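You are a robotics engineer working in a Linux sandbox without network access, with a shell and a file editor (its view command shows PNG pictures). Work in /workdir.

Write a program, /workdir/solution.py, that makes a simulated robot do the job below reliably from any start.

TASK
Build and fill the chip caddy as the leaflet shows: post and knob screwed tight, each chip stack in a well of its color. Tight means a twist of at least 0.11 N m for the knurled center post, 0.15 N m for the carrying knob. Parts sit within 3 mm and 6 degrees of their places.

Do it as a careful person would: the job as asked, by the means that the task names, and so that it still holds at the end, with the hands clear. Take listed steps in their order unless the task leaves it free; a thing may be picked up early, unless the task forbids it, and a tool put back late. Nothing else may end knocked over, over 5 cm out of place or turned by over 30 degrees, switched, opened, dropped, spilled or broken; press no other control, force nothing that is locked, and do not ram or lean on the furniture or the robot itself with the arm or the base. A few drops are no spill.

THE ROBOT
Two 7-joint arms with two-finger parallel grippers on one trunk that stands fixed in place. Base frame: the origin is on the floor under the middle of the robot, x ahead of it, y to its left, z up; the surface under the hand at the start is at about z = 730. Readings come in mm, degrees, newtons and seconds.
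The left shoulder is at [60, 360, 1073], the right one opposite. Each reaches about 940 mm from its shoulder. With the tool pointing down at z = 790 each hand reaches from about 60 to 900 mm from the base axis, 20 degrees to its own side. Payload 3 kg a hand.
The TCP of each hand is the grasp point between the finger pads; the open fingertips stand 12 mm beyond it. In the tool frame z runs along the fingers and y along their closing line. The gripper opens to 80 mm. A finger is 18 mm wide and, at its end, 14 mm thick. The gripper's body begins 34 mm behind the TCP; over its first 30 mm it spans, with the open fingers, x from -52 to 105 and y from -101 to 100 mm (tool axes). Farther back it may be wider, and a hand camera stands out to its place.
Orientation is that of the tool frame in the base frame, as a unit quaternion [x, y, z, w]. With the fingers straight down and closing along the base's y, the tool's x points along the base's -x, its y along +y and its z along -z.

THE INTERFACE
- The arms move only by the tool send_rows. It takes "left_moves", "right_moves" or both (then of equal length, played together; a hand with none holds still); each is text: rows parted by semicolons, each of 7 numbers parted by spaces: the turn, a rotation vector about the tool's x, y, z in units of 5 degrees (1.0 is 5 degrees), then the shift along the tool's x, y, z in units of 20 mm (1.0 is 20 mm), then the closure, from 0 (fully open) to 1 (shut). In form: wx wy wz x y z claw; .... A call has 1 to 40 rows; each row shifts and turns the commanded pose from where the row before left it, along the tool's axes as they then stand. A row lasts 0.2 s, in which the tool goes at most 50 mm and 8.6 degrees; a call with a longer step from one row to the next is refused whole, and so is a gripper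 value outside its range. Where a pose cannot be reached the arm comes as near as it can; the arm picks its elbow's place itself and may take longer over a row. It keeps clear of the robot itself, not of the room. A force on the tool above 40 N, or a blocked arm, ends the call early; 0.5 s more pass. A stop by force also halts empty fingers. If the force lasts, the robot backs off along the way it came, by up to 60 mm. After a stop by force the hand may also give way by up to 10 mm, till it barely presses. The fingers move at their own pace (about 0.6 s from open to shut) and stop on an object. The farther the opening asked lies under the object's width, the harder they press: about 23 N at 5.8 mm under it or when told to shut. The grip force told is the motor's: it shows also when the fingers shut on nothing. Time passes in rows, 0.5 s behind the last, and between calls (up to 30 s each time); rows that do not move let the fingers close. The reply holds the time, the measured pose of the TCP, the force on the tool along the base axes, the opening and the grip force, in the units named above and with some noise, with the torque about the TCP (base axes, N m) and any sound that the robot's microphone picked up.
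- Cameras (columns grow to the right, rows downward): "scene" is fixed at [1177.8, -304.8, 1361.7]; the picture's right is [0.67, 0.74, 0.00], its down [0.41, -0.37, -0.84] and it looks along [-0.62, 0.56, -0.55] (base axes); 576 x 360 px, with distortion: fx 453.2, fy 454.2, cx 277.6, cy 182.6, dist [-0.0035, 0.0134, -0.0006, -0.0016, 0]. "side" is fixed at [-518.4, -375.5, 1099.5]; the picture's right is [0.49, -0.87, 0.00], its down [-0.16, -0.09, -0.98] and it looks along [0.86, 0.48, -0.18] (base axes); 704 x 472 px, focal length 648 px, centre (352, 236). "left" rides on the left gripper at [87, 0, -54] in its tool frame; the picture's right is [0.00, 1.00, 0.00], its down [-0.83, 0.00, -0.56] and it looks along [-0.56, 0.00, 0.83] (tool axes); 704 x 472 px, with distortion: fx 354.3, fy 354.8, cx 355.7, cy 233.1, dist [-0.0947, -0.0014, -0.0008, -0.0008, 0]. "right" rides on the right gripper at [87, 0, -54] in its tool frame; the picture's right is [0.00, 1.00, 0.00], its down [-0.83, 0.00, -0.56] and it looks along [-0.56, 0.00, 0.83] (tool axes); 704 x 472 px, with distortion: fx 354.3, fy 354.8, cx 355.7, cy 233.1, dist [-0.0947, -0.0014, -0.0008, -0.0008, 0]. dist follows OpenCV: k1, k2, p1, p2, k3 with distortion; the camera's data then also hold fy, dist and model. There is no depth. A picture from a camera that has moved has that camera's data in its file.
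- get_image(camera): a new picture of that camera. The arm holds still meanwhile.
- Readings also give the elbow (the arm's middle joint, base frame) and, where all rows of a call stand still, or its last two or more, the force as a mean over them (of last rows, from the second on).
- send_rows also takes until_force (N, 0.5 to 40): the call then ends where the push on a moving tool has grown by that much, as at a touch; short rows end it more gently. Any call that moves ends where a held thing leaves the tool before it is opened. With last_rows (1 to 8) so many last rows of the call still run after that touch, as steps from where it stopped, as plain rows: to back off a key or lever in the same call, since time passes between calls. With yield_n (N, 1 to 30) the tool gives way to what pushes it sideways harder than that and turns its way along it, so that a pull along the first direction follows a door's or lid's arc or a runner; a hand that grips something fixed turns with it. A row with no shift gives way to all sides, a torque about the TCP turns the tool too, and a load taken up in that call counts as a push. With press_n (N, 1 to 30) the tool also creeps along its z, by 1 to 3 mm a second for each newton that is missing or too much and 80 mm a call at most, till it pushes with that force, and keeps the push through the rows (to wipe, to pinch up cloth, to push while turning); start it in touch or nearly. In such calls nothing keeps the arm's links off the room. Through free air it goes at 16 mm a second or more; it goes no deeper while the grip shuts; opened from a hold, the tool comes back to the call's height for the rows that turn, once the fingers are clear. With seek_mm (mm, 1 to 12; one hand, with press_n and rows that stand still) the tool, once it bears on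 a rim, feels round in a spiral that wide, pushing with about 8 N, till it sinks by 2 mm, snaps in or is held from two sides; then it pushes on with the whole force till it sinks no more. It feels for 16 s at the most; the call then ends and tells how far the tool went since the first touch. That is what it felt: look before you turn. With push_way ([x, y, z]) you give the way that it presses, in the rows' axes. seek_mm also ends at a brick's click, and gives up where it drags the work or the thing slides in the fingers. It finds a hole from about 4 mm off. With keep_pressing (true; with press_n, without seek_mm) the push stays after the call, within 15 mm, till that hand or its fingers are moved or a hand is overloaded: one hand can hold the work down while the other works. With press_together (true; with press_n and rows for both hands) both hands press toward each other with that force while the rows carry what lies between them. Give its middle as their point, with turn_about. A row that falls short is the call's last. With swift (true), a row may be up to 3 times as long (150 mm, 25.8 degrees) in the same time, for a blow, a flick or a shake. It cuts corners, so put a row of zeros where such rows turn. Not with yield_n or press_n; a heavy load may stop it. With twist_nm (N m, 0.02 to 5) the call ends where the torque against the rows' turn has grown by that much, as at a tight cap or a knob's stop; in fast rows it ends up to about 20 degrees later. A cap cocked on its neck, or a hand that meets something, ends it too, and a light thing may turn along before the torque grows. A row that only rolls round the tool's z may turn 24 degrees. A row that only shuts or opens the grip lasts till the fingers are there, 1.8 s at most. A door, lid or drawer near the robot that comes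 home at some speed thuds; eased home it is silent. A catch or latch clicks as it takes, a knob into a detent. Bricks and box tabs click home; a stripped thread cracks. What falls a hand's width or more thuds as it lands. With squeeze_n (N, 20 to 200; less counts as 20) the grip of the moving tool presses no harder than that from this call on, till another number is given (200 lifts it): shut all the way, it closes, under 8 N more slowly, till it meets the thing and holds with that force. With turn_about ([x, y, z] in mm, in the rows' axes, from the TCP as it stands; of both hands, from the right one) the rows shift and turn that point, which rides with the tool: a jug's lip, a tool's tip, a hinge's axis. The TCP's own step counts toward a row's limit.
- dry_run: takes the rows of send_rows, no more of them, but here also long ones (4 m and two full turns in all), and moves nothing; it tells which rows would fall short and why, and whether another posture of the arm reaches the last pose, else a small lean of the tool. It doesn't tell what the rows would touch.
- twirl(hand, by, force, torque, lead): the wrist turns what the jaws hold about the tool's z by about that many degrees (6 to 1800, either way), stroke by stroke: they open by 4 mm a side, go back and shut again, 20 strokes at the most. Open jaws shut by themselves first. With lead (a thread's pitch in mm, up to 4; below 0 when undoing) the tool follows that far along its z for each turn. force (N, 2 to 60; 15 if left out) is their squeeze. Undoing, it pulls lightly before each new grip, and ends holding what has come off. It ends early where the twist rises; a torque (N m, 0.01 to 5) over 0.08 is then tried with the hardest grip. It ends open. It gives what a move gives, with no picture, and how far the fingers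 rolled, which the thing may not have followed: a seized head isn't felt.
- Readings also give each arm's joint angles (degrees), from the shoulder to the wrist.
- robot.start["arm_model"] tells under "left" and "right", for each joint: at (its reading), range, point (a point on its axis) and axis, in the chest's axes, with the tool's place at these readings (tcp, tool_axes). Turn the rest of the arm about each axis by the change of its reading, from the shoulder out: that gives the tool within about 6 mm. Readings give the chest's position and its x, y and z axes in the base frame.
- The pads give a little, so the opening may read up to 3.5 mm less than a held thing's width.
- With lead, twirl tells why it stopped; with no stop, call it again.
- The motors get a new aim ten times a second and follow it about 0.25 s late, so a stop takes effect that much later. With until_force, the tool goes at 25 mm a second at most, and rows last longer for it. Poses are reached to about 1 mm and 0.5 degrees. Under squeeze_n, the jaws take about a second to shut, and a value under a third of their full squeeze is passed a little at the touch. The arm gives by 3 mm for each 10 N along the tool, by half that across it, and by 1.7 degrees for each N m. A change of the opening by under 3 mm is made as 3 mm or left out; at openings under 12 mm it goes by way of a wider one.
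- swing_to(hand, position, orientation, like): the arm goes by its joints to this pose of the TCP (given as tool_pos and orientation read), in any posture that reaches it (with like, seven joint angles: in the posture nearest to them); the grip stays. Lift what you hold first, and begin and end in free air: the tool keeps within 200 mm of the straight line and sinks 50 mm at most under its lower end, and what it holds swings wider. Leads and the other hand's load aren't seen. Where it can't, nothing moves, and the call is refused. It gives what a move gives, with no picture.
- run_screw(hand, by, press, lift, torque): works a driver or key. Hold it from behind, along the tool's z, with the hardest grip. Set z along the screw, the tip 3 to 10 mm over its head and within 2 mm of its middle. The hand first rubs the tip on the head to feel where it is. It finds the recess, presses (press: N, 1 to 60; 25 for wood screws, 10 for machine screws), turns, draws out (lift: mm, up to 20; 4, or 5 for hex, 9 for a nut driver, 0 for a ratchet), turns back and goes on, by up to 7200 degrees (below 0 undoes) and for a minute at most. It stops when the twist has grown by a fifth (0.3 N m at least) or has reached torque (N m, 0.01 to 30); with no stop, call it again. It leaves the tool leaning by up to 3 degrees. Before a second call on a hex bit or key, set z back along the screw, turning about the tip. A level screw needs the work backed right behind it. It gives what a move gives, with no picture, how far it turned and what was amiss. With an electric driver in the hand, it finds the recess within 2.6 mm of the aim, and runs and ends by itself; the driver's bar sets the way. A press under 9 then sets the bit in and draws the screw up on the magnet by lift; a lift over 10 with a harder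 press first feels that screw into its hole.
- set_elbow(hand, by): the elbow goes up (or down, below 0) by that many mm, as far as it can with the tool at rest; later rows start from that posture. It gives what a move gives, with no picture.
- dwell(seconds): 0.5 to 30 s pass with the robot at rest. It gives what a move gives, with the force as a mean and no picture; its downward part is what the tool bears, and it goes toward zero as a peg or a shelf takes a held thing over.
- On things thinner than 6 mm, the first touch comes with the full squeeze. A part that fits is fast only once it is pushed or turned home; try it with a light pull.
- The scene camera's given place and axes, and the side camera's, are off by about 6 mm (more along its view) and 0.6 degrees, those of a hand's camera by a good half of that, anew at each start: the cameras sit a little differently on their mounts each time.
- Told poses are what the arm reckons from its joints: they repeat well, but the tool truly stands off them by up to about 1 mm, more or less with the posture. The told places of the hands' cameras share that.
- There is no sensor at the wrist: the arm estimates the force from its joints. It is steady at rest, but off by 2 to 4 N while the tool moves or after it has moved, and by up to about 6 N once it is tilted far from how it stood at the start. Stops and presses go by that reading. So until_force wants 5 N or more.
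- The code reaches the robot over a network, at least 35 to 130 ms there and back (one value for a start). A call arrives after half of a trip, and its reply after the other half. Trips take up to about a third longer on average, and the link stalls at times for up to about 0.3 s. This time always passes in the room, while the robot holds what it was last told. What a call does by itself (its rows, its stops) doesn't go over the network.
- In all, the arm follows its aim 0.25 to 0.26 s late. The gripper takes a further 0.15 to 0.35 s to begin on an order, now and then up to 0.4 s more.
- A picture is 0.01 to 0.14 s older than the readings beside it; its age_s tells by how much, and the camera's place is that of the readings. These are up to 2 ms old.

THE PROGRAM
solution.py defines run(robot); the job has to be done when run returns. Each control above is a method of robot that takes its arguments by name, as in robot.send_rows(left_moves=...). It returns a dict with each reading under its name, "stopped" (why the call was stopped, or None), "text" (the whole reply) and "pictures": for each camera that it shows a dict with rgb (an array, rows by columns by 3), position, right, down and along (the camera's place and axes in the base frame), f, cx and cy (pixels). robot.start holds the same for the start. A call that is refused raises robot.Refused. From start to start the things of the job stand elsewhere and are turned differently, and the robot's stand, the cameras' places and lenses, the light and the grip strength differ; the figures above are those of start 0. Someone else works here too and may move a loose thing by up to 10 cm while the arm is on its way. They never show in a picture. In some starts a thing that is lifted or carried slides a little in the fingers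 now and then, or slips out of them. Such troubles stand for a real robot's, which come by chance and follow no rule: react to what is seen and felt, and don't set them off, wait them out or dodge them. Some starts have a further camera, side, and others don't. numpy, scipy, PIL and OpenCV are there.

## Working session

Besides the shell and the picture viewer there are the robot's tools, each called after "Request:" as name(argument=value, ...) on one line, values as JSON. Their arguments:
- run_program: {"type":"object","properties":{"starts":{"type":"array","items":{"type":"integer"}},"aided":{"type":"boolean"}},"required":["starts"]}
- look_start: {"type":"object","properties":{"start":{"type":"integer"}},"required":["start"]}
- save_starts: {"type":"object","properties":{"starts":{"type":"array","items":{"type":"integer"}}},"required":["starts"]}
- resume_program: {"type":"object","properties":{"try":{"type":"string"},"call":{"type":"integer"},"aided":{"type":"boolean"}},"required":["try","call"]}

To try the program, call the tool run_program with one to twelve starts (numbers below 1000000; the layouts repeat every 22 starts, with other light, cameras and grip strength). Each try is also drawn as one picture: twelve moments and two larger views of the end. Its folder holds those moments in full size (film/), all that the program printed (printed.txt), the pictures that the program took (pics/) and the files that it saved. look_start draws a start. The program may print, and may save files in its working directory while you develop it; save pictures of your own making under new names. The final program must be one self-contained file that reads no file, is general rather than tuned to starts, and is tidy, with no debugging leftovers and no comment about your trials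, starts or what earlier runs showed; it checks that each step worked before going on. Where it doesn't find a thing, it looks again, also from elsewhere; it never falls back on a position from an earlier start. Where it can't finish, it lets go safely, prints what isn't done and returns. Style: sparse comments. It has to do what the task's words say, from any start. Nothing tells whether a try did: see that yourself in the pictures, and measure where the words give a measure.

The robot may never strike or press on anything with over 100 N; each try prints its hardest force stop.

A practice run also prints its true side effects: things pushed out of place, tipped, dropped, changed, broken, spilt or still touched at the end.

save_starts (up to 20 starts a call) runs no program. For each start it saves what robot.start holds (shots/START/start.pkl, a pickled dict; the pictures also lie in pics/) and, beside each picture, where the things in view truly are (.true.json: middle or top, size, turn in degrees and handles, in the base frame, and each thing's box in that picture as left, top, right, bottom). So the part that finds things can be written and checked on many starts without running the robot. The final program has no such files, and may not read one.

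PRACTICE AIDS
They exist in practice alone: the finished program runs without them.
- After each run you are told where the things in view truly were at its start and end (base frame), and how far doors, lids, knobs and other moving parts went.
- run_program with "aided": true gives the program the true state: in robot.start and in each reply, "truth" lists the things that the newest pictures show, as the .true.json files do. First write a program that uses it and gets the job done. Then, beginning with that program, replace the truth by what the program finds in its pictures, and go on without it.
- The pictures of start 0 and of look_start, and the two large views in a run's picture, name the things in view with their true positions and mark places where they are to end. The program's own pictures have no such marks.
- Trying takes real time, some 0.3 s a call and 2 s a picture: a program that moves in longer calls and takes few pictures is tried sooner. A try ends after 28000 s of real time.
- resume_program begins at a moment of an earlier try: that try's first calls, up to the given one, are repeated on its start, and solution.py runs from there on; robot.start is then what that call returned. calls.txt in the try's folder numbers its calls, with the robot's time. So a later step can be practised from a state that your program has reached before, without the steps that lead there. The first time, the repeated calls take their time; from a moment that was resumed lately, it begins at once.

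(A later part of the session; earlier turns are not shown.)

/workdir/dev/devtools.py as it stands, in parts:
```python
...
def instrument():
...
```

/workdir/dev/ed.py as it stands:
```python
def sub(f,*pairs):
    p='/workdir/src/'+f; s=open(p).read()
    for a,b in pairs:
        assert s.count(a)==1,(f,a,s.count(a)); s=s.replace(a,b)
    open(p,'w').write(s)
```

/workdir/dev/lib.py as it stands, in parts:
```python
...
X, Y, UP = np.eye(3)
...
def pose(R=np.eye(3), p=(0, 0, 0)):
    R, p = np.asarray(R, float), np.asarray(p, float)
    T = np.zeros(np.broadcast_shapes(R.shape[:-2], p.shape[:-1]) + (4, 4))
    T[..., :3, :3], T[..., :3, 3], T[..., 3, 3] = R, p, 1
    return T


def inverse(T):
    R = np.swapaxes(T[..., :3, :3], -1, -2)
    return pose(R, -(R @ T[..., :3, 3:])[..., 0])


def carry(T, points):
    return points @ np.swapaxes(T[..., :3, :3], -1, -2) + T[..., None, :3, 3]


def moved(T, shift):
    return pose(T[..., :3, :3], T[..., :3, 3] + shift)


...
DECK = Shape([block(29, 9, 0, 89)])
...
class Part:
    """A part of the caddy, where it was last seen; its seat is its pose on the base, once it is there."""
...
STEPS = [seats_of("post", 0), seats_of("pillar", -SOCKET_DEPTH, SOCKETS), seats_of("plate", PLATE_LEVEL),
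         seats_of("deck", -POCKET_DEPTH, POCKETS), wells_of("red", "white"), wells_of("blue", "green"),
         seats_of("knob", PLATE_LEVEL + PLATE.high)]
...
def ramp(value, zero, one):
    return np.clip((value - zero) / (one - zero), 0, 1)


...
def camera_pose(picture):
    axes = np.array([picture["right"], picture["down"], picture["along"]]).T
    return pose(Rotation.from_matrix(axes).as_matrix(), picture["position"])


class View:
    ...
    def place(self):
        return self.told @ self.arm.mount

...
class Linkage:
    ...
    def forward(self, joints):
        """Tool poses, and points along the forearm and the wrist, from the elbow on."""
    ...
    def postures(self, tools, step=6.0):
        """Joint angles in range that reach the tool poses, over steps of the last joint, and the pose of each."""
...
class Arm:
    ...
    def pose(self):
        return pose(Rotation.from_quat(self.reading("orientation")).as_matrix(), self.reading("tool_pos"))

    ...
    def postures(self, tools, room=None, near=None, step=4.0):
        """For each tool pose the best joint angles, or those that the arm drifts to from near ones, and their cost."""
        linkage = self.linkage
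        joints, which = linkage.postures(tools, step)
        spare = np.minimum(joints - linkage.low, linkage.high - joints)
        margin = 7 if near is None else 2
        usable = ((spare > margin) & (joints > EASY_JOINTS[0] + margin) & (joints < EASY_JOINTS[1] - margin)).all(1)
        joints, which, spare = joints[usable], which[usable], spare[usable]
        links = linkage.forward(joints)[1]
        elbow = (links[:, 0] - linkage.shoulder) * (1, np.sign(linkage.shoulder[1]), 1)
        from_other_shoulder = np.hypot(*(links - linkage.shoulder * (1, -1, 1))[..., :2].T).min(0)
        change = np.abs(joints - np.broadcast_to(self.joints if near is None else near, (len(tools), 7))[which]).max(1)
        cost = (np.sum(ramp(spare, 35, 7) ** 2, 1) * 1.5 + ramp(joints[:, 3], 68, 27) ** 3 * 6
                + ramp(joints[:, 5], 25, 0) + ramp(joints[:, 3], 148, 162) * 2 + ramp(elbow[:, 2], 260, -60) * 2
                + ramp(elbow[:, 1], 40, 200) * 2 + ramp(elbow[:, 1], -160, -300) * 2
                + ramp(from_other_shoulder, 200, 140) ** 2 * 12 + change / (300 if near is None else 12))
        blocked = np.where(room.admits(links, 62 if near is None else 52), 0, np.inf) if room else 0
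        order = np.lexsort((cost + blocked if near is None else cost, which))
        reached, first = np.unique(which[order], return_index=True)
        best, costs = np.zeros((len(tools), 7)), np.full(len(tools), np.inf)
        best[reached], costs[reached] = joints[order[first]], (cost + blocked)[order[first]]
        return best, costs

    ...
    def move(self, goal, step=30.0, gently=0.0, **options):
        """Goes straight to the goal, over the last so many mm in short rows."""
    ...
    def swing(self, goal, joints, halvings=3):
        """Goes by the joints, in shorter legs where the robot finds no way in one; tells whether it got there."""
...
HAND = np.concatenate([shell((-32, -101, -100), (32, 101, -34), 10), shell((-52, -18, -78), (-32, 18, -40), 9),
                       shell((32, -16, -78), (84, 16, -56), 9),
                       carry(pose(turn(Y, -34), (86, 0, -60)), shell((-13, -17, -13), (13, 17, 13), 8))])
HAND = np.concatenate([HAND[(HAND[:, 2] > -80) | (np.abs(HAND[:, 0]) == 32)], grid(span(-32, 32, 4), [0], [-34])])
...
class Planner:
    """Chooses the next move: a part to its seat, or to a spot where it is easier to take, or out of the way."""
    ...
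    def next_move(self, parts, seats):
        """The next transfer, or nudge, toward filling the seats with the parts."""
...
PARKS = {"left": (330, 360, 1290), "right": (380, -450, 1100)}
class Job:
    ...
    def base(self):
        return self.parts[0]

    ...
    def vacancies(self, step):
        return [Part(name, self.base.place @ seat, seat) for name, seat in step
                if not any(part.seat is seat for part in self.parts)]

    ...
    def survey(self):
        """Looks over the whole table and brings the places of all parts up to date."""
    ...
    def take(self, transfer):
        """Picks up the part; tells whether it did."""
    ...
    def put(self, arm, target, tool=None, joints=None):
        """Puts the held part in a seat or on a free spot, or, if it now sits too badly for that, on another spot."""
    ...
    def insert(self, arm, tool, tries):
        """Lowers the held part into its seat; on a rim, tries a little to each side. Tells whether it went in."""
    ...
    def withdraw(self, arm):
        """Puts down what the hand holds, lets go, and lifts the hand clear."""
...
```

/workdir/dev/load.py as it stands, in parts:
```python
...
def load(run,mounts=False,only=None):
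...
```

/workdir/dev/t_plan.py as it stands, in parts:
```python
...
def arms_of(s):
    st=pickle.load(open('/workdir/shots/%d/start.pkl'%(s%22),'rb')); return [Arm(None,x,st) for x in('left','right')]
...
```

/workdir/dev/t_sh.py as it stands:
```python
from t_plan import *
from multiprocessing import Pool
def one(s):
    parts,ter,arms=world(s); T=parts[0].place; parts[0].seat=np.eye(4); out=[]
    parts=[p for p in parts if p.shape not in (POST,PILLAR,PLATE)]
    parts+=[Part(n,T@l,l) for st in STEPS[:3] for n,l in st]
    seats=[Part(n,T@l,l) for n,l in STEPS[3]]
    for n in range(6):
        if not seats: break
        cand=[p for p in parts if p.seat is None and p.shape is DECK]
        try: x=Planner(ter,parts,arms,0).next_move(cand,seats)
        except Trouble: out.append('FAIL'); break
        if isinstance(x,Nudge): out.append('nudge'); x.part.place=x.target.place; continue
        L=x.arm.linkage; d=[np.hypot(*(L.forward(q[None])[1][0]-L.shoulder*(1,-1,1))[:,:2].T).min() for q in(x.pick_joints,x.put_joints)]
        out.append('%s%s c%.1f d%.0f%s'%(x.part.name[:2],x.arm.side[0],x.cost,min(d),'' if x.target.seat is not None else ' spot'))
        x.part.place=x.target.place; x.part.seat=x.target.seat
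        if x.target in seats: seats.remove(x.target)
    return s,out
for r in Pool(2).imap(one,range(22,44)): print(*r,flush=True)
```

```bash
cd /workdir; sed -n '/SURVEY/,$p' runs/055_start39/log.txt | cut -c95-400 | grep -v "^$" | head -12; python3 - <<'EOF'
import cv2,glob,numpy as np
f=sorted(glob.glob('/workdir/runs/055_start39/film/*.png')); print(f[-4:])
cv2.imwrite('/workdir/v/m.png',np.concatenate([cv2.imread(x) for x in f[-3:-1]],1))
EOF
```

```text
795.9]
-144] F=[-0.5, -1.2, -0.1] w=80.1/0.2 swing_to was refused: it found no way there; nothing moved ['taken'] (26s)
=[-0.5, -1.5, 0.7] w=80.1/0.0   (4s)
=[-0.5, -1.5, 0.7] w=80.1/0.0 swing_to was refused: it found no way there; nothing moved  (0s)
=[-0.9, -0.2, -0.5] w=80.1/0.0   (2s)
=[-0.9, -0.2, -0.5] w=80.1/0.0 swing_to was refused: it found no way there; nothing moved  (0s)
0.2, 0.7] w=80.1/0.0   (2s)
0.2, 0.7] w=80.1/0.0 swing_to was refused: it found no way there; nothing moved  (1s)
5] F=[-0.7, 0.8, 0.2] w=80.1/0.1   (3s)
0.8, 0.5, 0.0] w=80.1/0.1   (3s)
F=[-0.1, 0.4, 0.8] w=80.1/0.1  ['right hand out of reach, approached as far as the arm can: row 4 (row 4: the arm would meet the other arm; short by 23.0 mm and 0.0 degrees)'] (4s)
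F=[-0.2, 0.4, 0.8] w=80.1/0.0  ['right hand out of reach, approached as far as the arm can: row 1 (row 1: the arm would meet the other arm; short by 23.0 mm and 0.0 degrees)'] (1s)
['/workdir/runs/055_start39/film/08_93s.png', '/workdir/runs/055_start39/film/09_99s.png', '/workdir/runs/055_start39/film/10_112s.png', '/workdir/runs/055_start39/film/11_114s.png']
```

View /workdir/v/m.png

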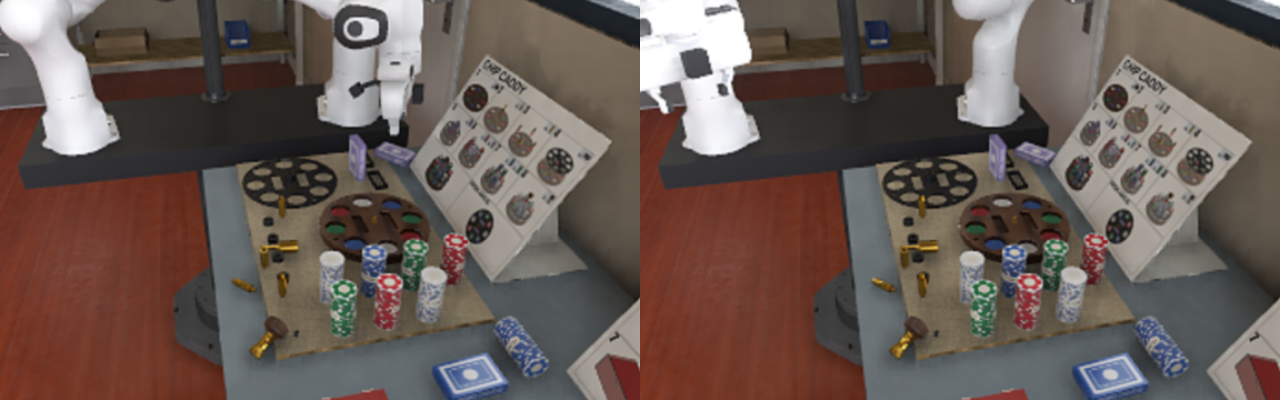

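```bash
cd /workdir; cat > /tmp/q5.py <<'EOF'
import sys; sys.path.insert(0,'/workdir/dev')
from t_plan import *
l,r=arms_of(39)
TL,LL=l.linkage.forward(np.array([[-2,-48,1,128,1,100,-1.]])); print('left',LL[0].round())
for tag,q in (('ok',[47,51,39,88,-71,58,-90]),('ok',[67,42,11,90,-48,47,-98]),('ok41',[50,56,34,74,-46,63,70]),('ok',[70,59,-4,57,-3,60,8]),('ok',[74,55,1,44,-7,80,30]),('limit',[46,77,76,48,-77,90,48])):
    T,links=r.linkage.forward(np.array([q],float)); d=links[0]-l.linkage.shoulder
    print(tag,T[0,:3,3].round(),T[0,:3,2].round(2),'y',T[0,:3,1].round(2),'\n  ',np.linalg.norm(d,axis=1).round(),np.hypot(*d[:,:2].T).round(),links[0,4].round(),links[0,-1].round(),'to left tcp',np.linalg.norm(links[0]-TL[0,:3,3],axis=1).round())
EOF
python3 /tmp/q5.py
```

```text
left [[-119.  352. 1346.]
 [  26.  355. 1405.]
 [ 135.  357. 1449.]
 [ 190.  358. 1471.]
 [ 244.  359. 1494.]
 [ 332.  360. 1437.]
 [ 332.  360. 1497.]
 [ 332.  361. 1537.]]
ok [279. 335. 858.] [ 0.47  0.09 -0.88] y [ 0.42 -0.9   0.14] 
   [523. 378. 279. 236. 201. 175. 132. 112.] [501. 369. 277. 236. 200. 154. 128. 112.] [ 220.  239. 1052.] [ 163.  314. 1078.] to left tcp [493. 377. 313. 294. 287. 323. 290. 273.]
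ok [287. 332. 874.] [ 0.47  0.07 -0.88] y [ 0.4  -0.91  0.14] 
   [506. 364. 269. 230. 200. 175. 136. 121.] [473. 349. 265. 229. 200. 161. 135. 119.] [ 215.  233. 1063.] [ 170.  314. 1094.] to left tcp [499. 380. 313. 292. 282. 306. 273. 256.]
ok41 [307. 341. 850.] [ 0.21 -0.05 -0.98] y [-0.41  0.9  -0.14] 
   [501. 368. 284. 253. 232. 229. 204. 196.] [487. 362. 283. 252. 232. 216. 204. 195.] [ 271.  265. 1058.] [ 255.  354. 1094.] to left tcp [483. 359. 288. 265. 255. 296. 242. 207.]
ok [377. 371. 872.] [ 0.12  0.03 -0.99] y [-0.87  0.48 -0.1 ] 
   [452. 339. 284. 272. 272. 303. 291. 290.] [442. 335. 283. 271. 272. 299. 291. 286.] [ 321.  284. 1072.] [ 346.  365. 1120.] to left tcp [472. 343. 266. 241. 228. 267. 207. 167.]
ok [ 292.  396. 1004.] [ 0.11 -0.01 -0.99] y [-0.71  0.7  -0.08] 
   [448. 325. 258. 240. 236. 233. 254. 275.] [433. 301. 224. 201. 193. 219. 212. 208.] [ 248.  313. 1208.] [ 265.  398. 1252.] to left tcp [476. 324. 215. 166. 125. 150. 105.  85.]
limit [301. 391. 934.] [ 0.1  -0.02 -0.99] y [-0.69  0.72 -0.09] 
   [471. 345. 272. 249. 239. 228. 233. 244.] [468. 340. 265. 240. 229. 228. 222. 218.] [ 283.  307. 1142.] [ 275.  396. 1183.] to left tcp [482. 336. 235. 193. 161. 212. 157. 124.]
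```

```bash
cd /workdir; cat > solution.py <<'F'
import sys, json; sys.path.insert(0,'/workdir/dev')
import lib, devtools as D
from lib import *
def run(robot):
    D.instrument(); job=Job(robot); a=job.right; start=a.pose,a.joints
    j=json.load(open('/workdir/runs/052_start217/pics/453_right.json'))
    T1=camera_pose(j)@inverse(a.camera); T1=pose(Rotation.from_matrix(T1[:3,:3]).as_matrix(),T1[:3,3])
    q1=np.array([52.6,52,30.3,86.8,-67.8,52.7,-89])
    T2=a.linkage.forward(np.array([[74.,55,1,44,-7,80,30]]))[0][0]; T2[:3,3]=(297.6,392.5,870)
    (q2,),_=a.postures(T2[None],None,np.array([74.,59,-4,55,-3,60,30]),2)
    for park in ((330,360,1290),(330,360,1480),(520,380,1420)):
        lib.PARKS['left']=park; job.park(job.left)
        for T,q in ((T2,q2),(T1,q1)):
            D.log('==',park,q)
            if a.swing(T,q,0):
                a.move(moved(T,55*UP),14); a.move(moved(T,90*UP),14); a.move(moved(T,-20*UP),14)
            a.swing(*start)
F
```

```text
(no output)
```

Request:
run_program(starts=[39])

```text
start 39: the program ran to its end; ended at 42 s after 24 calls; force stops 0; side effects: none; picture: runs/056_start39/film.png
truly, at the start (base frame, mm): caddy base middle [588.0, 255.0, 755.0], turned 0.0 degrees; brass pillar middle [733.0, 46.0, 764.0], turned -22.0 degrees; brass pillar middle [504.0, 86.0, 764.0], turned -1.0 degrees; brass pillar middle [654.0, 28.0, 764.0], turned -72.0 degrees; brass pillar middle [688.0, -15.0, 737.0], turned -46.0 degrees; guide plate middle [370.0, 127.0, 751.0], turned 0.0 degrees; white chip stack middle [824.0, 271.0, 780.0], turned 0.0 degrees; red chip stack middle [751.0, 343.0, 780.0], turned 47.0 degrees; green chip stack middle [824.0, 127.0, 780.0], turned 94.0 degrees; blue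 chip stack middle [751.0, 199.0, 780.0], turned 141.0 degrees; white chip stack middle [751.0, 127.0, 780.0], turned -172.0 degrees; red chip stack middle [824.0, 199.0, 780.0], turned -125.0 degrees; green chip stack middle [751.0, 271.0, 780.0], turned -78.0 degrees; blue chip stack middle [927.0, 376.0, 749.0], turned -88.0 degrees; purple card deck middle [308.0, 402.0, 745.0], turned -45.0 degrees; purple card deck middle [370.0, 283.0, 783.0], turned 5.0 degrees
truly, at the end (base frame, mm): caddy base middle [588.0, 255.0, 755.0], turned 0.0 degrees; brass pillar middle [733.0, 46.0, 764.0], turned -22.0 degrees; brass pillar middle [504.0, 86.0, 764.0], turned -1.0 degrees; brass pillar middle [654.0, 28.0, 764.0], turned -72.0 degrees; brass pillar middle [688.0, -15.0, 737.0], turned -46.0 degrees; guide plate middle [370.0, 127.0, 751.0], turned 0.0 degrees; white chip stack middle [824.0, 271.0, 780.0], turned 0.0 degrees; red chip stack middle [751.0, 343.0, 780.0], turned 47.0 degrees; green chip stack middle [824.0, 127.0, 780.0], turned 94.0 degrees; blue chip stack middle [751.0, 199.0, 780.0], turned 141.0 degrees; white chip stack middle [751.0, 127.0, 780.0], turned -172.0 degrees; red chip stack middle [824.0, 199.0, 780.0], turned -125.0 degrees; green chip stack middle [751.0, 271.0, 780.0], turned -78.0 degrees; blue chip stack middle [927.0, 376.0, 749.0], turned -88.0 degrees; purple card deck middle [308.0, 402.0, 745.0], turned -45.0 degrees; purple card deck middle [370.0, 283.0, 783.0], turned 5.0 degrees
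```

```bash
cd /workdir; cat runs/056_start39/log.txt | sed 's/F=.*w=[0-9./]*//' | cut -c1-260
```

```text
 1 l swing n0  t2 p=[ 329.3  360.  1290.2] e=[-121  351 1345] q=[ -2 -48   1 128   1 100  -1]    (2s)
== (330, 360, 1290) [76.7 59.6 -5.4 55.5 -1.6 63.8 29. ]
 1 r swing n0  t2 p=[ 483.4  -39.1 1005.6] e=[ 133 -305 1387] q=[ 32   2   5 127   0  52  37]  swing_to was refused: it found no way there; nothing moved  (0s)
 2 r swing n0  t3 p=[ 483.4  -39.1 1005.7] e=[ 133 -305 1387] q=[ 32   2   5 127   0  52  37]    (1s)
== (330, 360, 1290) [ 52.6  52.   30.3  86.8 -67.8  52.7 -89. ]
 3 r swing n0  t7 p=[284.1 335.  822.6] e=[ 201 -101 1213] q=[ 54  52  29  87 -67  52 -89]    (3s)
 4 r send_ n4  t8 p=[285.9 334.3 878.4] e=[ 197 -117 1242] q=[ 52  46  31  89 -63  54 -92]    (2s)
 5 r send_ n3  t9 p=[285.1 335.1 912.9] e=[ 194 -126 1257] q=[ 51  43  33  89 -60  56 -96]    (1s)
 6 r send_ n8  t11 p=[285.2 335.4 867. ] e=[ 197 -113 1236] q=[ 52  47  30  88 -63  54 -92]   ['right hand out of reach, approached as far as the arm can: row 4 (row 4: the arm would meet the other arm; short by 9.0 mm and 0.0 degrees)'] (2s)
 7 r swing n0  t14 p=[ 484.   -39.  1006.1] e=[ 134 -306 1387] q=[ 30   2   8 127   0  52  37]    (3s)
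 8 l swing n0  t16 p=[ 329.9  360.3 1479.9] e=[ -16  355 1391] q=[ -2 -28   1  81   1 127  -1]    (3s)
== (330, 360, 1480) [76.7 59.6 -5.4 55.5 -1.6 63.8 29. ]
 8 r swing n0  t16 p=[ 483.9  -39.  1005.8] e=[ 134 -306 1386] q=[ 30   2   8 127   0  52  37]  swing_to was refused: it found no way there; nothing moved  (0s)
 9 r swing n0  t17 p=[ 483.9  -39.  1005.7] e=[ 134 -306 1386] q=[ 30   2   8 127   0  52  37]    (1s)
== (330, 360, 1480) [ 52.6  52.   30.3  86.8 -67.8  52.7 -89. ]
 10 r swing n0  t21 p=[285.3 335.7 823.9] e=[ 201 -101 1214] q=[ 54  51  28  87 -66  52 -90]    (3s)
 11 r send_ n4  t22 p=[284.6 334.5 829.8] e=[ 200 -103 1218] q=[ 54  51  29  88 -66  52 -90]   ['right hand out of reach, approached as far as the arm can: row 1 (row 1: the arm would meet the other arm; short by 7.0 mm and 0.0 degrees)'] (1s)
 12 r send_ n6  t23 p=[284.6 334.7 830. ] e=[ 200 -103 1218] q=[ 54  51  29  87 -66  52 -90]   ['right hand out of reach, approached as far as the arm can: row 1 (row 1: the arm would meet the other arm; short by 14.0 mm and 0.0 degrees)'] (1s)
 13 r send_ n2  t24 p=[284.6 334.9 803.1] e=[ 202  -96 1202] q=[ 55  53  27  86 -67  50 -88]    (1s)
 14 r swing n0  t27 p=[ 483.3  -39.4 1005.4] e=[ 133 -306 1387] q=[ 29   2   8 127   0  51  38]    (5s)
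 15 l swing n0  t29 p=[ 520.3  380.6 1419.7] e=[ 116  369 1395] q=[ 17  -5 -18  71  -2 114  -1]    (2s)
== (520, 380, 1420) [76.7 59.6 -5.4 55.5 -1.6 63.8 29. ]
 15 r swing n0  t29 p=[ 484.1  -39.3 1005.3] e=[ 133 -306 1387] q=[ 29   2   8 127   0  51  37]  swing_to was refused: it found no way there; nothing moved  (0s)
 16 r swing n0  t30 p=[ 483.7  -38.8 1005.3] e=[ 133 -306 1387] q=[ 29   2   8 127   0  51  37]    (1s)
== (520, 380, 1420) [ 52.6  52.   30.3  86.8 -67.8  52.7 -89. ]
 17 r swing n0  t33 p=[284.4 334.7 822.7] e=[ 201 -101 1214] q=[ 54  51  28  87 -66  51 -89]    (5s)
 18 r send_ n4  t35 p=[284.5 335.2 879.2] e=[ 195 -116 1243] q=[ 52  46  31  89 -63  54 -92]    (2s)
 19 r send_ n3  t36 p=[285.1 334.4 913.1] e=[ 192 -125 1258] q=[ 51  43  32  89 -60  56 -95]    (1s)
 20 r send_ n8  t38 p=[284.7 335.2 802.8] e=[ 203  -96 1201] q=[ 54  54  28  86 -68  51 -88]    (2s)
 21 r swing n0  t42 p=[ 483.6  -39.3 1005.7] e=[ 133 -306 1387] q=[ 31   2   6 127   0  52  38]    (3s)
```

```bash
cd /workdir/dev; export OMP_NUM_THREADS=1; python3 - <<'EOF'
from ed import sub
sub('40_arm.py',('np.hypot(*(links - linkage.shoulder * (1, -1, 1))[..., :2].T).min(0)','np.hypot(*(links[:, :5] - linkage.shoulder * (1, -1, 1))[..., :2].T).min(0)'),
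('ramp(from_other_shoulder, 200, 140) ** 2 * 12','ramp(from_other_shoulder, 240, 200) ** 2 * 20'))
EOF
sed -i 's/L.forward(q\[None\])\[1\]\[0\]-/L.forward(q[None])[1][0,:5]-/' t_sh.py; cd ..; python3 dev/build.py; cd dev; python3 t_sh.py; cd ..
cat > solution.py <<'F'
import sys; sys.path.insert(0,'/workdir/dev')
import lib, devtools as D, inspect
from lib import *
def run(robot):
    D.instrument(); job=Job(robot); job.survey()
    deck=[p for p in job.parts if p.shape is DECK and p.lying]
    fake=[Part(n,job.base.place@l,l) for st in STEPS[:3] for n,l in st]
    try:
        P=Planner(job.terrain,job.parts+fake,job.arms,0); t=P.next_move(deck,job.vacancies(STEPS[3]))
        if job.take(t): job.put(t.arm,t.target,t.put,t.put_joints)
        for a in job.arms: job.park(a)
    except Trouble as e:
        D.log('TROUBLE',e)
        for a in job.arms: job.withdraw(a)
        for a in job.arms: job.park(a)
F
```

```text
22 ['del c3.2 d700', 'der c4.7 d264']
23 ['der c3.6 d352', 'der c2.8 d357']
24 ['del c1.7 d635', 'der c2.6 d342']
25 ['del c2.5 d677', 'der c4.0 d271']
26 ['del c2.1 d666', 'der c3.0 d357']
27 ['del c3.1 d736', 'der c6.1 d281']
28 ['der c2.7 d354', 'del c2.4 d628']
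29 ['der c2.8 d391', 'der c4.1 d306']
30 ['del c2.8 d705', 'der c4.5 d288']
31 ['del c3.3 d729', 'der c4.1 d324']
32 ['der c2.9 d406', 'del c1.9 d678']
33 ['del c2.7 d678', 'der c3.1 d353']
34 ['del c2.4 d629', 'der c3.8 d322']
35 ['der c2.8 d381', 'der c3.5 d354']
36 ['der c3.1 d355', 'del c4.0 d594']
37 ['der c3.1 d354', 'der c12.1 d290 spot', 'del c0.5 d574']
38 ['del c3.6 d558', 'der c6.1 d315']
39 ['del c3.1 d633', 'der c15.4 d220']
40 ['del c1.7 d635', 'der c4.6 d325 spot', 'del c0.7 d498']
41 ['der c2.8 d358', 'der c10.2 d235 spot', 'del c0.5 d588']
42 ['del c3.3 d687', 'der c5.5 d319']
43 ['del c2.8 d679', 'der c3.1 d354']
```

Request:
run_program(starts=[41,39])

```text
start 41: the program ran to its end; ended at 91 s after 51 calls; force stops 0; side effects: none; picture: runs/057_start41/film.png
truly, at the start (base frame, mm): caddy base middle [588.0, 205.0, 755.0], turned 0.0 degrees; brass pillar middle [553.0, -21.0, 764.0], turned -104.0 degrees; brass pillar middle [606.0, 37.0, 764.0], turned 24.0 degrees; brass pillar middle [835.0, 196.0, 764.0], turned -92.0 degrees; brass pillar middle [699.0, -67.0, 737.0], turned -13.0 degrees; guide plate middle [370.0, 77.0, 751.0], turned 0.0 degrees; white chip stack middle [842.0, 251.0, 780.0], turned 124.0 degrees; red chip stack middle [767.0, 309.0, 780.0], turned 6.0 degrees; green chip stack middle [839.0, 87.0, 780.0], turned -174.0 degrees; blue chip stack middle [635.0, -102.0, 749.0], turned 8.0 degrees; white chip stack middle [751.0, 77.0, 780.0], turned -172.0 degrees; red chip stack middle [824.0, 149.0, 780.0], turned -125.0 degrees; green chip stack middle [751.0, 221.0, 780.0], turned -78.0 degrees; blue chip stack middle [836.0, 321.0, 780.0], turned -100.0 degrees; purple card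 deck middle [319.0, 348.0, 745.0], turned -66.0 degrees; purple card deck middle [288.0, 221.0, 783.0], turned 152.0 degrees
truly, at the end (base frame, mm): caddy base middle [588.0, 205.0, 755.0], turned 0.0 degrees; brass pillar middle [553.0, -21.0, 764.0], turned -104.0 degrees; brass pillar middle [606.0, 37.0, 764.0], turned 24.0 degrees; brass pillar middle [835.0, 196.0, 764.0], turned -92.0 degrees; brass pillar middle [699.0, -67.0, 737.0], turned -13.0 degrees; guide plate middle [370.0, 77.0, 751.0], turned 0.0 degrees; white chip stack middle [842.0, 251.0, 780.0], turned 124.0 degrees; red chip stack middle [767.0, 309.0, 780.0], turned 6.0 degrees; green chip stack middle [839.0, 87.0, 780.0], turned -174.0 degrees; blue chip stack middle [635.0, -102.0, 749.0], turned 8.0 degrees; white chip stack middle [751.0, 77.0, 780.0], turned -172.0 degrees; red chip stack middle [824.0, 149.0, 780.0], turned -125.0 degrees; green chip stack middle [751.0, 221.0, 780.0], turned -78.0 degrees; blue chip stack middle [836.0, 321.0, 780.0], turned -100.0 degrees; purple card deck middle [319.0, 348.0, 745.0], turned -66.0 degrees; purple card deck middle [288.0, 221.0, 783.0], turned 152.0 degrees

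start 39: the program ran to its end; ended at 111 s after 73 calls; force stops 0; side effects: none; picture: runs/057_start39/film.png
truly, at the start (base frame, mm): caddy base middle [588.0, 255.0, 755.0], turned 0.0 degrees; brass pillar middle [733.0, 46.0, 764.0], turned -22.0 degrees; brass pillar middle [504.0, 86.0, 764.0], turned -1.0 degrees; brass pillar middle [654.0, 28.0, 764.0], turned -72.0 degrees; brass pillar middle [688.0, -15.0, 737.0], turned -46.0 degrees; guide plate middle [370.0, 127.0, 751.0], turned 0.0 degrees; white chip stack middle [824.0, 271.0, 780.0], turned 0.0 degrees; red chip stack middle [751.0, 343.0, 780.0], turned 47.0 degrees; green chip stack middle [824.0, 127.0, 780.0], turned 94.0 degrees; blue chip stack middle [751.0, 199.0, 780.0], turned 141.0 degrees; white chip stack middle [751.0, 127.0, 780.0], turned -172.0 degrees; red chip stack middle [824.0, 199.0, 780.0], turned -125.0 degrees; green chip stack middle [751.0, 271.0, 780.0], turned -78.0 degrees; blue chip stack middle [927.0, 376.0, 749.0], turned -88.0 degrees; purple card deck middle [308.0, 402.0, 745.0], turned -45.0 degrees; purple card deck middle [370.0, 283.0, 783.0], turned 5.0 degrees
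truly, at the end (base frame, mm): caddy base middle [588.0, 255.0, 755.0], turned 0.0 degrees; brass pillar middle [733.0, 46.0, 764.0], turned -22.0 degrees; brass pillar middle [504.0, 86.0, 764.0], turned -1.0 degrees; brass pillar middle [654.0, 28.0, 764.0], turned -72.0 degrees; brass pillar middle [688.0, -15.0, 737.0], turned -46.0 degrees; guide plate middle [370.0, 127.0, 751.0], turned 0.0 degrees; white chip stack middle [824.0, 271.0, 780.0], turned 0.0 degrees; red chip stack middle [751.0, 343.0, 780.0], turned 47.0 degrees; green chip stack middle [824.0, 127.0, 780.0], turned 94.0 degrees; blue chip stack middle [751.0, 199.0, 780.0], turned 141.0 degrees; white chip stack middle [751.0, 127.0, 780.0], turned -172.0 degrees; red chip stack middle [824.0, 199.0, 780.0], turned -125.0 degrees; green chip stack middle [751.0, 271.0, 780.0], turned -78.0 degrees; blue chip stack middle [927.0, 376.0, 749.0], turned -88.0 degrees; purple card deck middle [308.0, 402.0, 745.0], turned -45.0 degrees; purple card deck middle [370.0, 283.0, 783.0], turned 5.0 degrees
```

```bash
cd /workdir; for s in 41 39; do sed -n '/SURVEY/,$p' runs/057_start$s/log.txt | sed 's/F=.*w=[0-9./]*//' | cut -c1-200 | grep -v until_force; done
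```

```text
SURVEY 50 missing [] seated 1
TROUBLE there is no way to bring the deck to its place
 51 r swing n0  t90 p=[ 380.1 -450.2 1100.4] e=[ -40 -223 1352] q=[-43 -44  23 151  17  72 -32]    (29s)
SURVEY 50 missing [] seated 1
TAKE deck [307.8 402.  745.6] tilt85 right cost18.9 lean-0 h68 tilts 28/58 -> seat [588.3 225.4 795.7]
 50 r swing n0  t58 p=[813.8  -5.3 996.6] e=[ 326 -261 1236] q=[  17   46   12   70  -16   39 -144]  swing_to was refused: it found no way there; nothing moved ['taken'] (24s)
 51 r swing n0  t90 p=[582.5 240.8 894. ] e=[ 294 -177 1209] q=[  31   52   28   76  -47   44 -126]    (2s)
 51 r swing n0  t90 p=[582.5 240.8 894. ] e=[ 294 -177 1209] q=[  31   52   28   76  -47   44 -126]  swing_to was refused: it found no way there; nothing moved  (0s)
 52 r swing n0  t91 p=[439.5 326.3 865.7] e=[ 266 -139 1197] q=[  38   55   35   78  -61   47 -118]    (1s)
 52 r swing n0  t91 p=[439.5 326.3 865.7] e=[ 266 -139 1197] q=[  38   55   35   78  -61   47 -118]  swing_to was refused: it found no way there; nothing moved  (0s)
 53 r swing n0  t92 p=[365.2 358.4 858.6] e=[ 250 -122 1193] q=[  42   57   38   79  -68   48 -113]    (1s)
 53 r swing n0  t92 p=[365.2 358.4 858.6] e=[ 250 -122 1193] q=[  42   57   38   79  -68   48 -113]  swing_to was refused: it found no way there; nothing moved  (0s)
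 54 r send_ n3  t94 p=[365.7 358.2 910. ] e=[ 245 -133 1218] q=[  40   52   40   81  -65   50 -116]    (1s)
 54 r swing n0  t94 p=[365.7 358.2 910. ] e=[ 245 -133 1218] q=[  40   52   40   81  -65   50 -116]  swing_to was refused: it found no way there; nothing moved  (0s)
 55 r swing n0  t94 p=[325.7 371.4 904.9] e=[ 244 -127 1209] q=[  40   54   46   81  -71   53 -114]    (1s)
 55 r swing n0  t94 p=[325.7 371.4 904.9] e=[ 244 -127 1209] q=[  40   54   46   81  -71   53 -114]  swing_to was refused: it found no way there; nothing moved  (1s)
 56 r swing n0  t95 p=[306.8 378.5 905.7] e=[ 244 -125 1206] q=[  40   56   48   81  -74   54 -112]    (1s)
 56 r swing n0  t95 p=[306.8 378.5 905.7] e=[ 244 -125 1206] q=[  40   56   48   81  -74   54 -112]  swing_to was refused: it found no way there; nothing moved  (0s)
 56 r swing n0  t95 p=[306.8 378.5 905.7] e=[ 244 -125 1206] q=[  40   56   48   81  -74   54 -112]  swing_to was refused: it found no way there; nothing moved  (0s)
 57 r send_ n7  t96 p=[306.4 378.6 905.8] e=[ 244 -125 1206] q=[  40   56   48   81  -74   54 -112]   ['right hand out of reach, approached as far as the arm can: row 1 (row 1: the arm would meet the 
 58 r send_ n7  t97 p=[306.4 378.6 905.8] e=[ 244 -125 1206] q=[  40   56   48   81  -74   54 -112]   ['right hand out of reach, approached as far as the arm can: row 1 (row 1: the arm would meet the 
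 59 r swing n0  t100 p=[ 611.9   -9.2 1076.7] e=[ 278 -353 1316] q=[ -18   34   64   92  -31   75 -153]    (3s)
 60 r swing n0  t102 p=[ 289.5  385.  1060.5] e=[ 242 -145 1238] q=[  34   53   68   77  -75   70 -119]    (4s)
 61 r send_ n10  t103 p=[ 288.7  385.3 1025.4] e=[ 252 -143 1224] q=[  33   56   68   79  -79   69 -117]   ['right hand out of reach, approached as far as the arm can: row 2 (row 2: the arm would meet
 62 r send_ n9  t104 p=[ 289.   385.2 1025.4] e=[ 252 -143 1224] q=[  33   56   68   79  -79   69 -117]   ['right hand out of reach, approached as far as the arm can: row 1 (row 1: the arm would meet 
TROUBLE the right hand did not get where it was sent
 63 r send_ n2  t105 p=[ 289.3  385.2 1060.1] e=[ 245 -145 1235] q=[  34   54   69   77  -76   71 -119]    (1s)
 64 r swing n0  t109 p=[ 481.6 -387.2 1101.6] e=[  35 -225 1369] q=[-55 -33  44 137  24  70 -18]    (5s)
 65 r swing n0  t111 p=[ 380.  -450.2 1100.1] e=[ -31 -203 1345] q=[-48 -46  27 151  20  73 -34]    (2s)
```

```bash
cd /workdir; cat > /tmp/q5.py <<'EOF'
import sys; sys.path.insert(0,'/workdir/dev')
from t_plan import *
l,r=arms_of(39); S=l.linkage.shoulder
for tag,q in (('L1 up',[54,51,29,88,-66,52,-90]),('L1 dn',[52,47,30,88,-63,54,-92]),('L2 up',[40,56,48,81,-74,54,-112]),('L3 dn',[33,56,68,79,-79,69,-117]),('L4 dn',[46,77,76,48,-77,90,48]),('T2 ref',[76.7,59.6,-5.4,55.5,-1.6,63.8,29]),
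   ('ok',[28,80,79,88,-108,88,-90]),('ok',[67,42,11,90,-48,47,-98]),('ok41',[50,56,34,74,-46,63,70]),('ok',[70,59,-4,57,-3,60,8]),('ok',[74,55,1,44,-7,80,30]),('ok',[40,54,46,81,-71,53,-114]),('ok',[34,53,68,77,-75,70,-119])):
    T,links=r.linkage.forward(np.array([q],float)); H=carry(T[0],HAND)-S; k=np.linalg.norm(H,axis=1).argmin(); d=links[0]-S
    print(tag,T[0,:3,3].round(),'hand3d %.0f'%np.linalg.norm(H[k]),H[k].round(),'horiz %.0f'%np.hypot(*H[:,:2].T).min(),'links',np.linalg.norm(d,axis=1)[3:].round(),d[-1].round(),'x',T[0,:3,0].round(1))
EOF
python3 /tmp/q5.py
```

```text
L1 up [274. 332. 822.] hand3d 219 [ 108.   23. -189.] horiz 108 links [233. 206. 192. 142. 114.] [ 99. -47. -30.] x [0.8 0.4 0.4]
L1 dn [297. 332. 868.] hand3d 196 [ 129.   36. -143.] horiz 133 links [243. 212. 186. 146. 129.] [120. -46.  15.] x [0.8 0.4 0.5]
L2 up [310. 377. 902.] hand3d 169 [ 123.   47. -105.] horiz 132 links [264. 234. 197. 173. 168.] [154. -42.  52.] x [0.6 0.6 0.4]
L3 dn [ 290.  385. 1026.] hand3d 113 [101.  49.  18.] horiz 112 links [281. 247. 193. 206. 223.] [133. -42. 174.] x [0.6 0.7 0.5]
L4 dn [301. 391. 934.] hand3d 169 [138.  83. -50.] horiz 151 links [249. 239. 228. 233. 244.] [215.  36. 110.] x [-0.7 -0.7 -0.1]
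T2 ref [298. 393. 871.] hand3d 193 [ 133.   82. -113.] horiz 149 links [205. 199. 230. 218. 219.] [211.  35.  47.] x [-0.7 -0.7 -0.1]
ok [282. 334. 864.] hand3d 190 [ 115.   26. -149.] horiz 115 links [246. 200. 172. 130. 110.] [100. -45.   9.] x [0.8 0.4 0.5]
ok [287. 332. 874.] hand3d 185 [ 118.   34. -139.] horiz 122 links [230. 200. 175. 136. 121.] [110. -46.  21.] x [0.8 0.4 0.5]
ok41 [307. 341. 850.] hand3d 222 [ 160.   55. -143.] horiz 141 links [253. 232. 229. 204. 196.] [195.  -6.  21.] x [-0.9 -0.4 -0.2]
ok [377. 371. 872.] hand3d 233 [ 201.   29. -114.] horiz 204 links [272. 272. 303. 291. 290.] [286.   5.  47.] x [-0.5 -0.9 -0.1]
ok [ 292.  396. 1004.] hand3d 143 [140. -26. -14.] horiz 143 links [240. 236. 233. 254. 275.] [205.  38. 179.] x [-0.7 -0.7 -0.1]
ok [325. 373. 913.] hand3d 173 [138.  44. -94.] horiz 145 links [275. 246. 210. 189. 186.] [169. -45.  63.] x [0.6 0.6 0.4]
ok [ 284.  387. 1063.] hand3d 122 [96. 50. 56.] horiz 108 links [293. 262. 208. 230. 252.] [130. -42. 211.] x [0.6 0.7 0.5]
```

```bash
cd /workdir; ls; ls src; diff -r /tmp/src_v2 src
```

```text
dev
pics
runs
shots
solution.py
src
start0
v
00_head.py
10_shapes.py
20_view.py
25_fit.py
30_linkage.py
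40_arm.py
50_find.py
55_relief.py
60_plan.py
62_route.py
65_moves.py
70_job.py
diff -r /tmp/src_v2/40_arm.py src/40_arm.py
42a43
>         from_other_shoulder = np.hypot(*(links[:, :5] - linkage.shoulder * (1, -1, 1))[..., :2].T).min(0)
47c48
<                 + change / (300 if near is None else 12))
---
>                 + ramp(from_other_shoulder, 240, 200) ** 2 * 20 + change / (300 if near is None else 12))
89,90c90,91
<     def go(self, goal, within=4.0, step=30.0):
<         """Goes through free air to the goal, and makes up for what the joints lag behind."""
---
>     def gets_to(self, goal, within=4.0, step=30.0):
>         """Goes through free air to the goal, making up for what the joints lag behind; tells whether it got there."""
92,93c93,95
<             stopped = self.move(goal, step)
<             if stopped or apart(self.pose, goal)[0] < within:
---
>             if self.move(goal, step):
>                 raise Trouble(f"the {self.side} hand was stopped on its way")
>             if apart(self.pose, goal)[0] < within:
95c97,100
<         if stopped or np.any(apart(self.pose, goal) > (4, 3)):
---
>         return np.all(apart(self.pose, goal) <= (4, 3))
> 
>     def go(self, goal, **manner):
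>         if not self.gets_to(goal, **manner):
diff -r /tmp/src_v2/62_route.py src/62_route.py
55,56c55,57
<     def route(self, goal, joints):
<         starts, ends = self.above(self.arm.pose, self.arm.joints), self.above(goal, joints)
---
>     def route(self, goal, joints, rising):
>         here = Stop(self.arm.pose, self.arm.joints)
>         starts, ends = self.above(*here) if rising else [here], self.above(goal, joints)
diff -r /tmp/src_v2/70_job.py src/70_job.py
47c47
<         """Brings the hand to a pose in free air: straight up, over everything, and straight down."""
---
>         """Brings the hand to a pose in free air: straight up as far as it can, over everything, and straight down."""
55c55
<         step = 14 if arm.load else 24
---
>         step, rising = 14 if arm.load else 24, True
57,62c57,61
<             route = Router(arm, room, self.ground, attempt).route(goal, joints)
<             if route:
<                 if route[0].tool[2, 3] > arm.pose[2, 3] + 2:
<                     arm.go(route[0].tool, step=step)
<                 if all(arm.swing(*stop) for stop in route[1:]):
<                     return arm.go(goal, step=step) if route[-1].tool[2, 3] > goal[2, 3] + 1 else None
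---
>             route = Router(arm, room, self.ground, attempt).route(goal, joints, rising)
>             if route and route[0].tool[2, 3] > arm.pose[2, 3] + 2 and not arm.gets_to(route[0].tool, step=step):
>                 rising = False
>             elif route and all(arm.swing(*stop) for stop in route[1:]):
>                 return arm.go(goal, step=step) if route[-1].tool[2, 3] > goal[2, 3] + 1 else None
```

```bash
cd /workdir; python3 - <<'E'
import re
p='src/40_arm.py'
s=open(p).read()
s=s.replace("        from_other_shoulder = np.hypot(*(links[:, :5] - linkage.shoulder * (1, -1, 1))[..., :2].T).min(0)\n","")
s=s.replace("+ ramp(from_other_shoulder, 240, 200) ** 2 * 20 + change / (300 if near is None else 12))","+ change / (300 if near is None else 12))")
open(p,'w').write(s)
E
diff -r /tmp/src_v2 src; python3 dev/build.py final; awk 'length>120' solution.py; wc -l solution.py; md5sum solution.py; python3 -c "import ast;ast.parse(open('solution.py').read())"; python3 -m pyflakes solution.py; diff /tmp/final_v2.py solution.py | head -80; cp solution.py /tmp/final_v3.py; rm -rf /tmp/src_v3; cp -r src /tmp/src_v3; sed -n 35,75p src/70_job.py
```

```text
diff -r /tmp/src_v2/40_arm.py src/40_arm.py
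89,90c89,90
<     def go(self, goal, within=4.0, step=30.0):
<         """Goes through free air to the goal, and makes up for what the joints lag behind."""
---
>     def gets_to(self, goal, within=4.0, step=30.0):
>         """Goes through free air to the goal, making up for what the joints lag behind; tells whether it got there."""
92,93c92,94
<             stopped = self.move(goal, step)
<             if stopped or apart(self.pose, goal)[0] < within:
---
>             if self.move(goal, step):
>                 raise Trouble(f"the {self.side} hand was stopped on its way")
>             if apart(self.pose, goal)[0] < within:
95c96,99
<         if stopped or np.any(apart(self.pose, goal) > (4, 3)):
---
>         return np.all(apart(self.pose, goal) <= (4, 3))
> 
>     def go(self, goal, **manner):
>         if not self.gets_to(goal, **manner):
diff -r /tmp/src_v2/62_route.py src/62_route.py
55,56c55,57
<     def route(self, goal, joints):
<         starts, ends = self.above(self.arm.pose, self.arm.joints), self.above(goal, joints)
---
>     def route(self, goal, joints, rising):
>         here = Stop(self.arm.pose, self.arm.joints)
>         starts, ends = self.above(*here) if rising else [here], self.above(goal, joints)
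diff -r /tmp/src_v2/70_job.py src/70_job.py
47c47
<         """Brings the hand to a pose in free air: straight up, over everything, and straight down."""
---
>         """Brings the hand to a pose in free air: straight up as far as it can, over everything, and straight down."""
55c55
<         step = 14 if arm.load else 24
---
>         step, rising = 14 if arm.load else 24, True
57,62c57,61
<             route = Router(arm, room, self.ground, attempt).route(goal, joints)
<             if route:
<                 if route[0].tool[2, 3] > arm.pose[2, 3] + 2:
<                     arm.go(route[0].tool, step=step)
<                 if all(arm.swing(*stop) for stop in route[1:]):
<                     return arm.go(goal, step=step) if route[-1].tool[2, 3] > goal[2, 3] + 1 else None
---
>             route = Router(arm, room, self.ground, attempt).route(goal, joints, rising)
>             if route and route[0].tool[2, 3] > arm.pose[2, 3] + 2 and not arm.gets_to(route[0].tool, step=step):
>                 rising = False
>             elif route and all(arm.swing(*stop) for stop in route[1:]):
>                 return arm.go(goal, step=step) if route[-1].tool[2, 3] > goal[2, 3] + 1 else None
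2063 solution.py
bc8262f28fad31ebf6bbb61d22fbf26d  solution.py
677,678c677,678
<     def go(self, goal, within=4.0, step=30.0):
<         """Goes through free air to the goal, and makes up for what the joints lag behind."""
---
>     def gets_to(self, goal, within=4.0, step=30.0):
>         """Goes through free air to the goal, making up for what the joints lag behind; tells whether it got there."""
680,681c680,682
<             stopped = self.move(goal, step)
<             if stopped or apart(self.pose, goal)[0] < within:
---
>             if self.move(goal, step):
>                 raise Trouble(f"the {self.side} hand was stopped on its way")
>             if apart(self.pose, goal)[0] < within:
683c684,687
<         if stopped or np.any(apart(self.pose, goal) > (4, 3)):
---
>         return np.all(apart(self.pose, goal) <= (4, 3))
> 
>     def go(self, goal, **manner):
>         if not self.gets_to(goal, **manner):
1249,1250c1253,1255
<     def route(self, goal, joints):
<         starts, ends = self.above(self.arm.pose, self.arm.joints), self.above(goal, joints)
---
>     def route(self, goal, joints, rising):
>         here = Stop(self.arm.pose, self.arm.joints)
>         starts, ends = self.above(*here) if rising else [here], self.above(goal, joints)
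1636c1641
<         """Brings the hand to a pose in free air: straight up, over everything, and straight down."""
---
>         """Brings the hand to a pose in free air: straight up as far as it can, over everything, and straight down."""
1644c1649
<         step = 14 if arm.load else 24
---
>         step, rising = 14 if arm.load else 24, True
1646,1651c1651,1655
<             route = Router(arm, room, self.ground, attempt).route(goal, joints)
<             if route:
<                 if route[0].tool[2, 3] > arm.pose[2, 3] + 2:
<                     arm.go(route[0].tool, step=step)
<                 if all(arm.swing(*stop) for stop in route[1:]):
<                     return arm.go(goal, step=step) if route[-1].tool[2, 3] > goal[2, 3] + 1 else None
---
>             route = Router(arm, room, self.ground, attempt).route(goal, joints, rising)
>             if route and route[0].tool[2, 3] > arm.pose[2, 3] + 2 and not arm.gets_to(route[0].tool, step=step):
>                 rising = False
>             elif route and all(arm.swing(*stop) for stop in route[1:]):
>                 return arm.go(goal, step=step) if route[-1].tool[2, 3] > goal[2, 3] + 1 else None
    def vacancies(self, step):
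        return [Part(name, self.base.place @ seat, seat) for name, seat in step
                if not any(part.seat is seat for part in self.parts)]

    def slack(self, step):
        """The parts of this step that are on their threads but not yet tight."""
        return [part for part in self.parts for _, seat in step
                if part.seat is seat and part.shape in SCREWS and part not in self.tight]

    # ------------------------------------------------------------ getting about

    def travel(self, arm, goal, joints=None):
        """Brings the hand to a pose in free air: straight up as far as it can, over everything, and straight down."""
        room = self.terrain and Room(self.terrain, [part for part in self.parts if part is not arm.load])
        if joints is None:
            (joints,), (cost,) = arm.postures(goal[None], room)
            if not np.isfinite(cost):
                raise Trouble(f"the {arm.side} hand cannot reach that pose")
        if not room and arm.swing(goal, joints, 0):
            return
        step, rising = 14 if arm.load else 24, True
        for attempt in range(4 if room else 0):
            route = Router(arm, room, self.ground, attempt).route(goal, joints, rising)
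            if route and route[0].tool[2, 3] > arm.pose[2, 3] + 2 and not arm.gets_to(route[0].tool, step=step):
                rising = False
            elif route and all(arm.swing(*stop) for stop in route[1:]):
                return arm.go(goal, step=step) if route[-1].tool[2, 3] > goal[2, 3] + 1 else None
        raise Refusal(f"there is no clear way for the {arm.side} hand")

    def park(self, arm):
        goal = pose(DOWN, PARKS[arm.side])
        if apart(arm.pose, goal)[0] > 10:
            self.travel(arm, goal)

    def make_room_for(self, arm):
        self.park(self.right if arm is self.left else self.left)

    # ------------------------------------------------------------ looking

    def pictures(self, arm, stations):
        """Pictures from those of the stations (eye, target, heading) that the arm can get to."""
python3.13: No module named pyflakes
```

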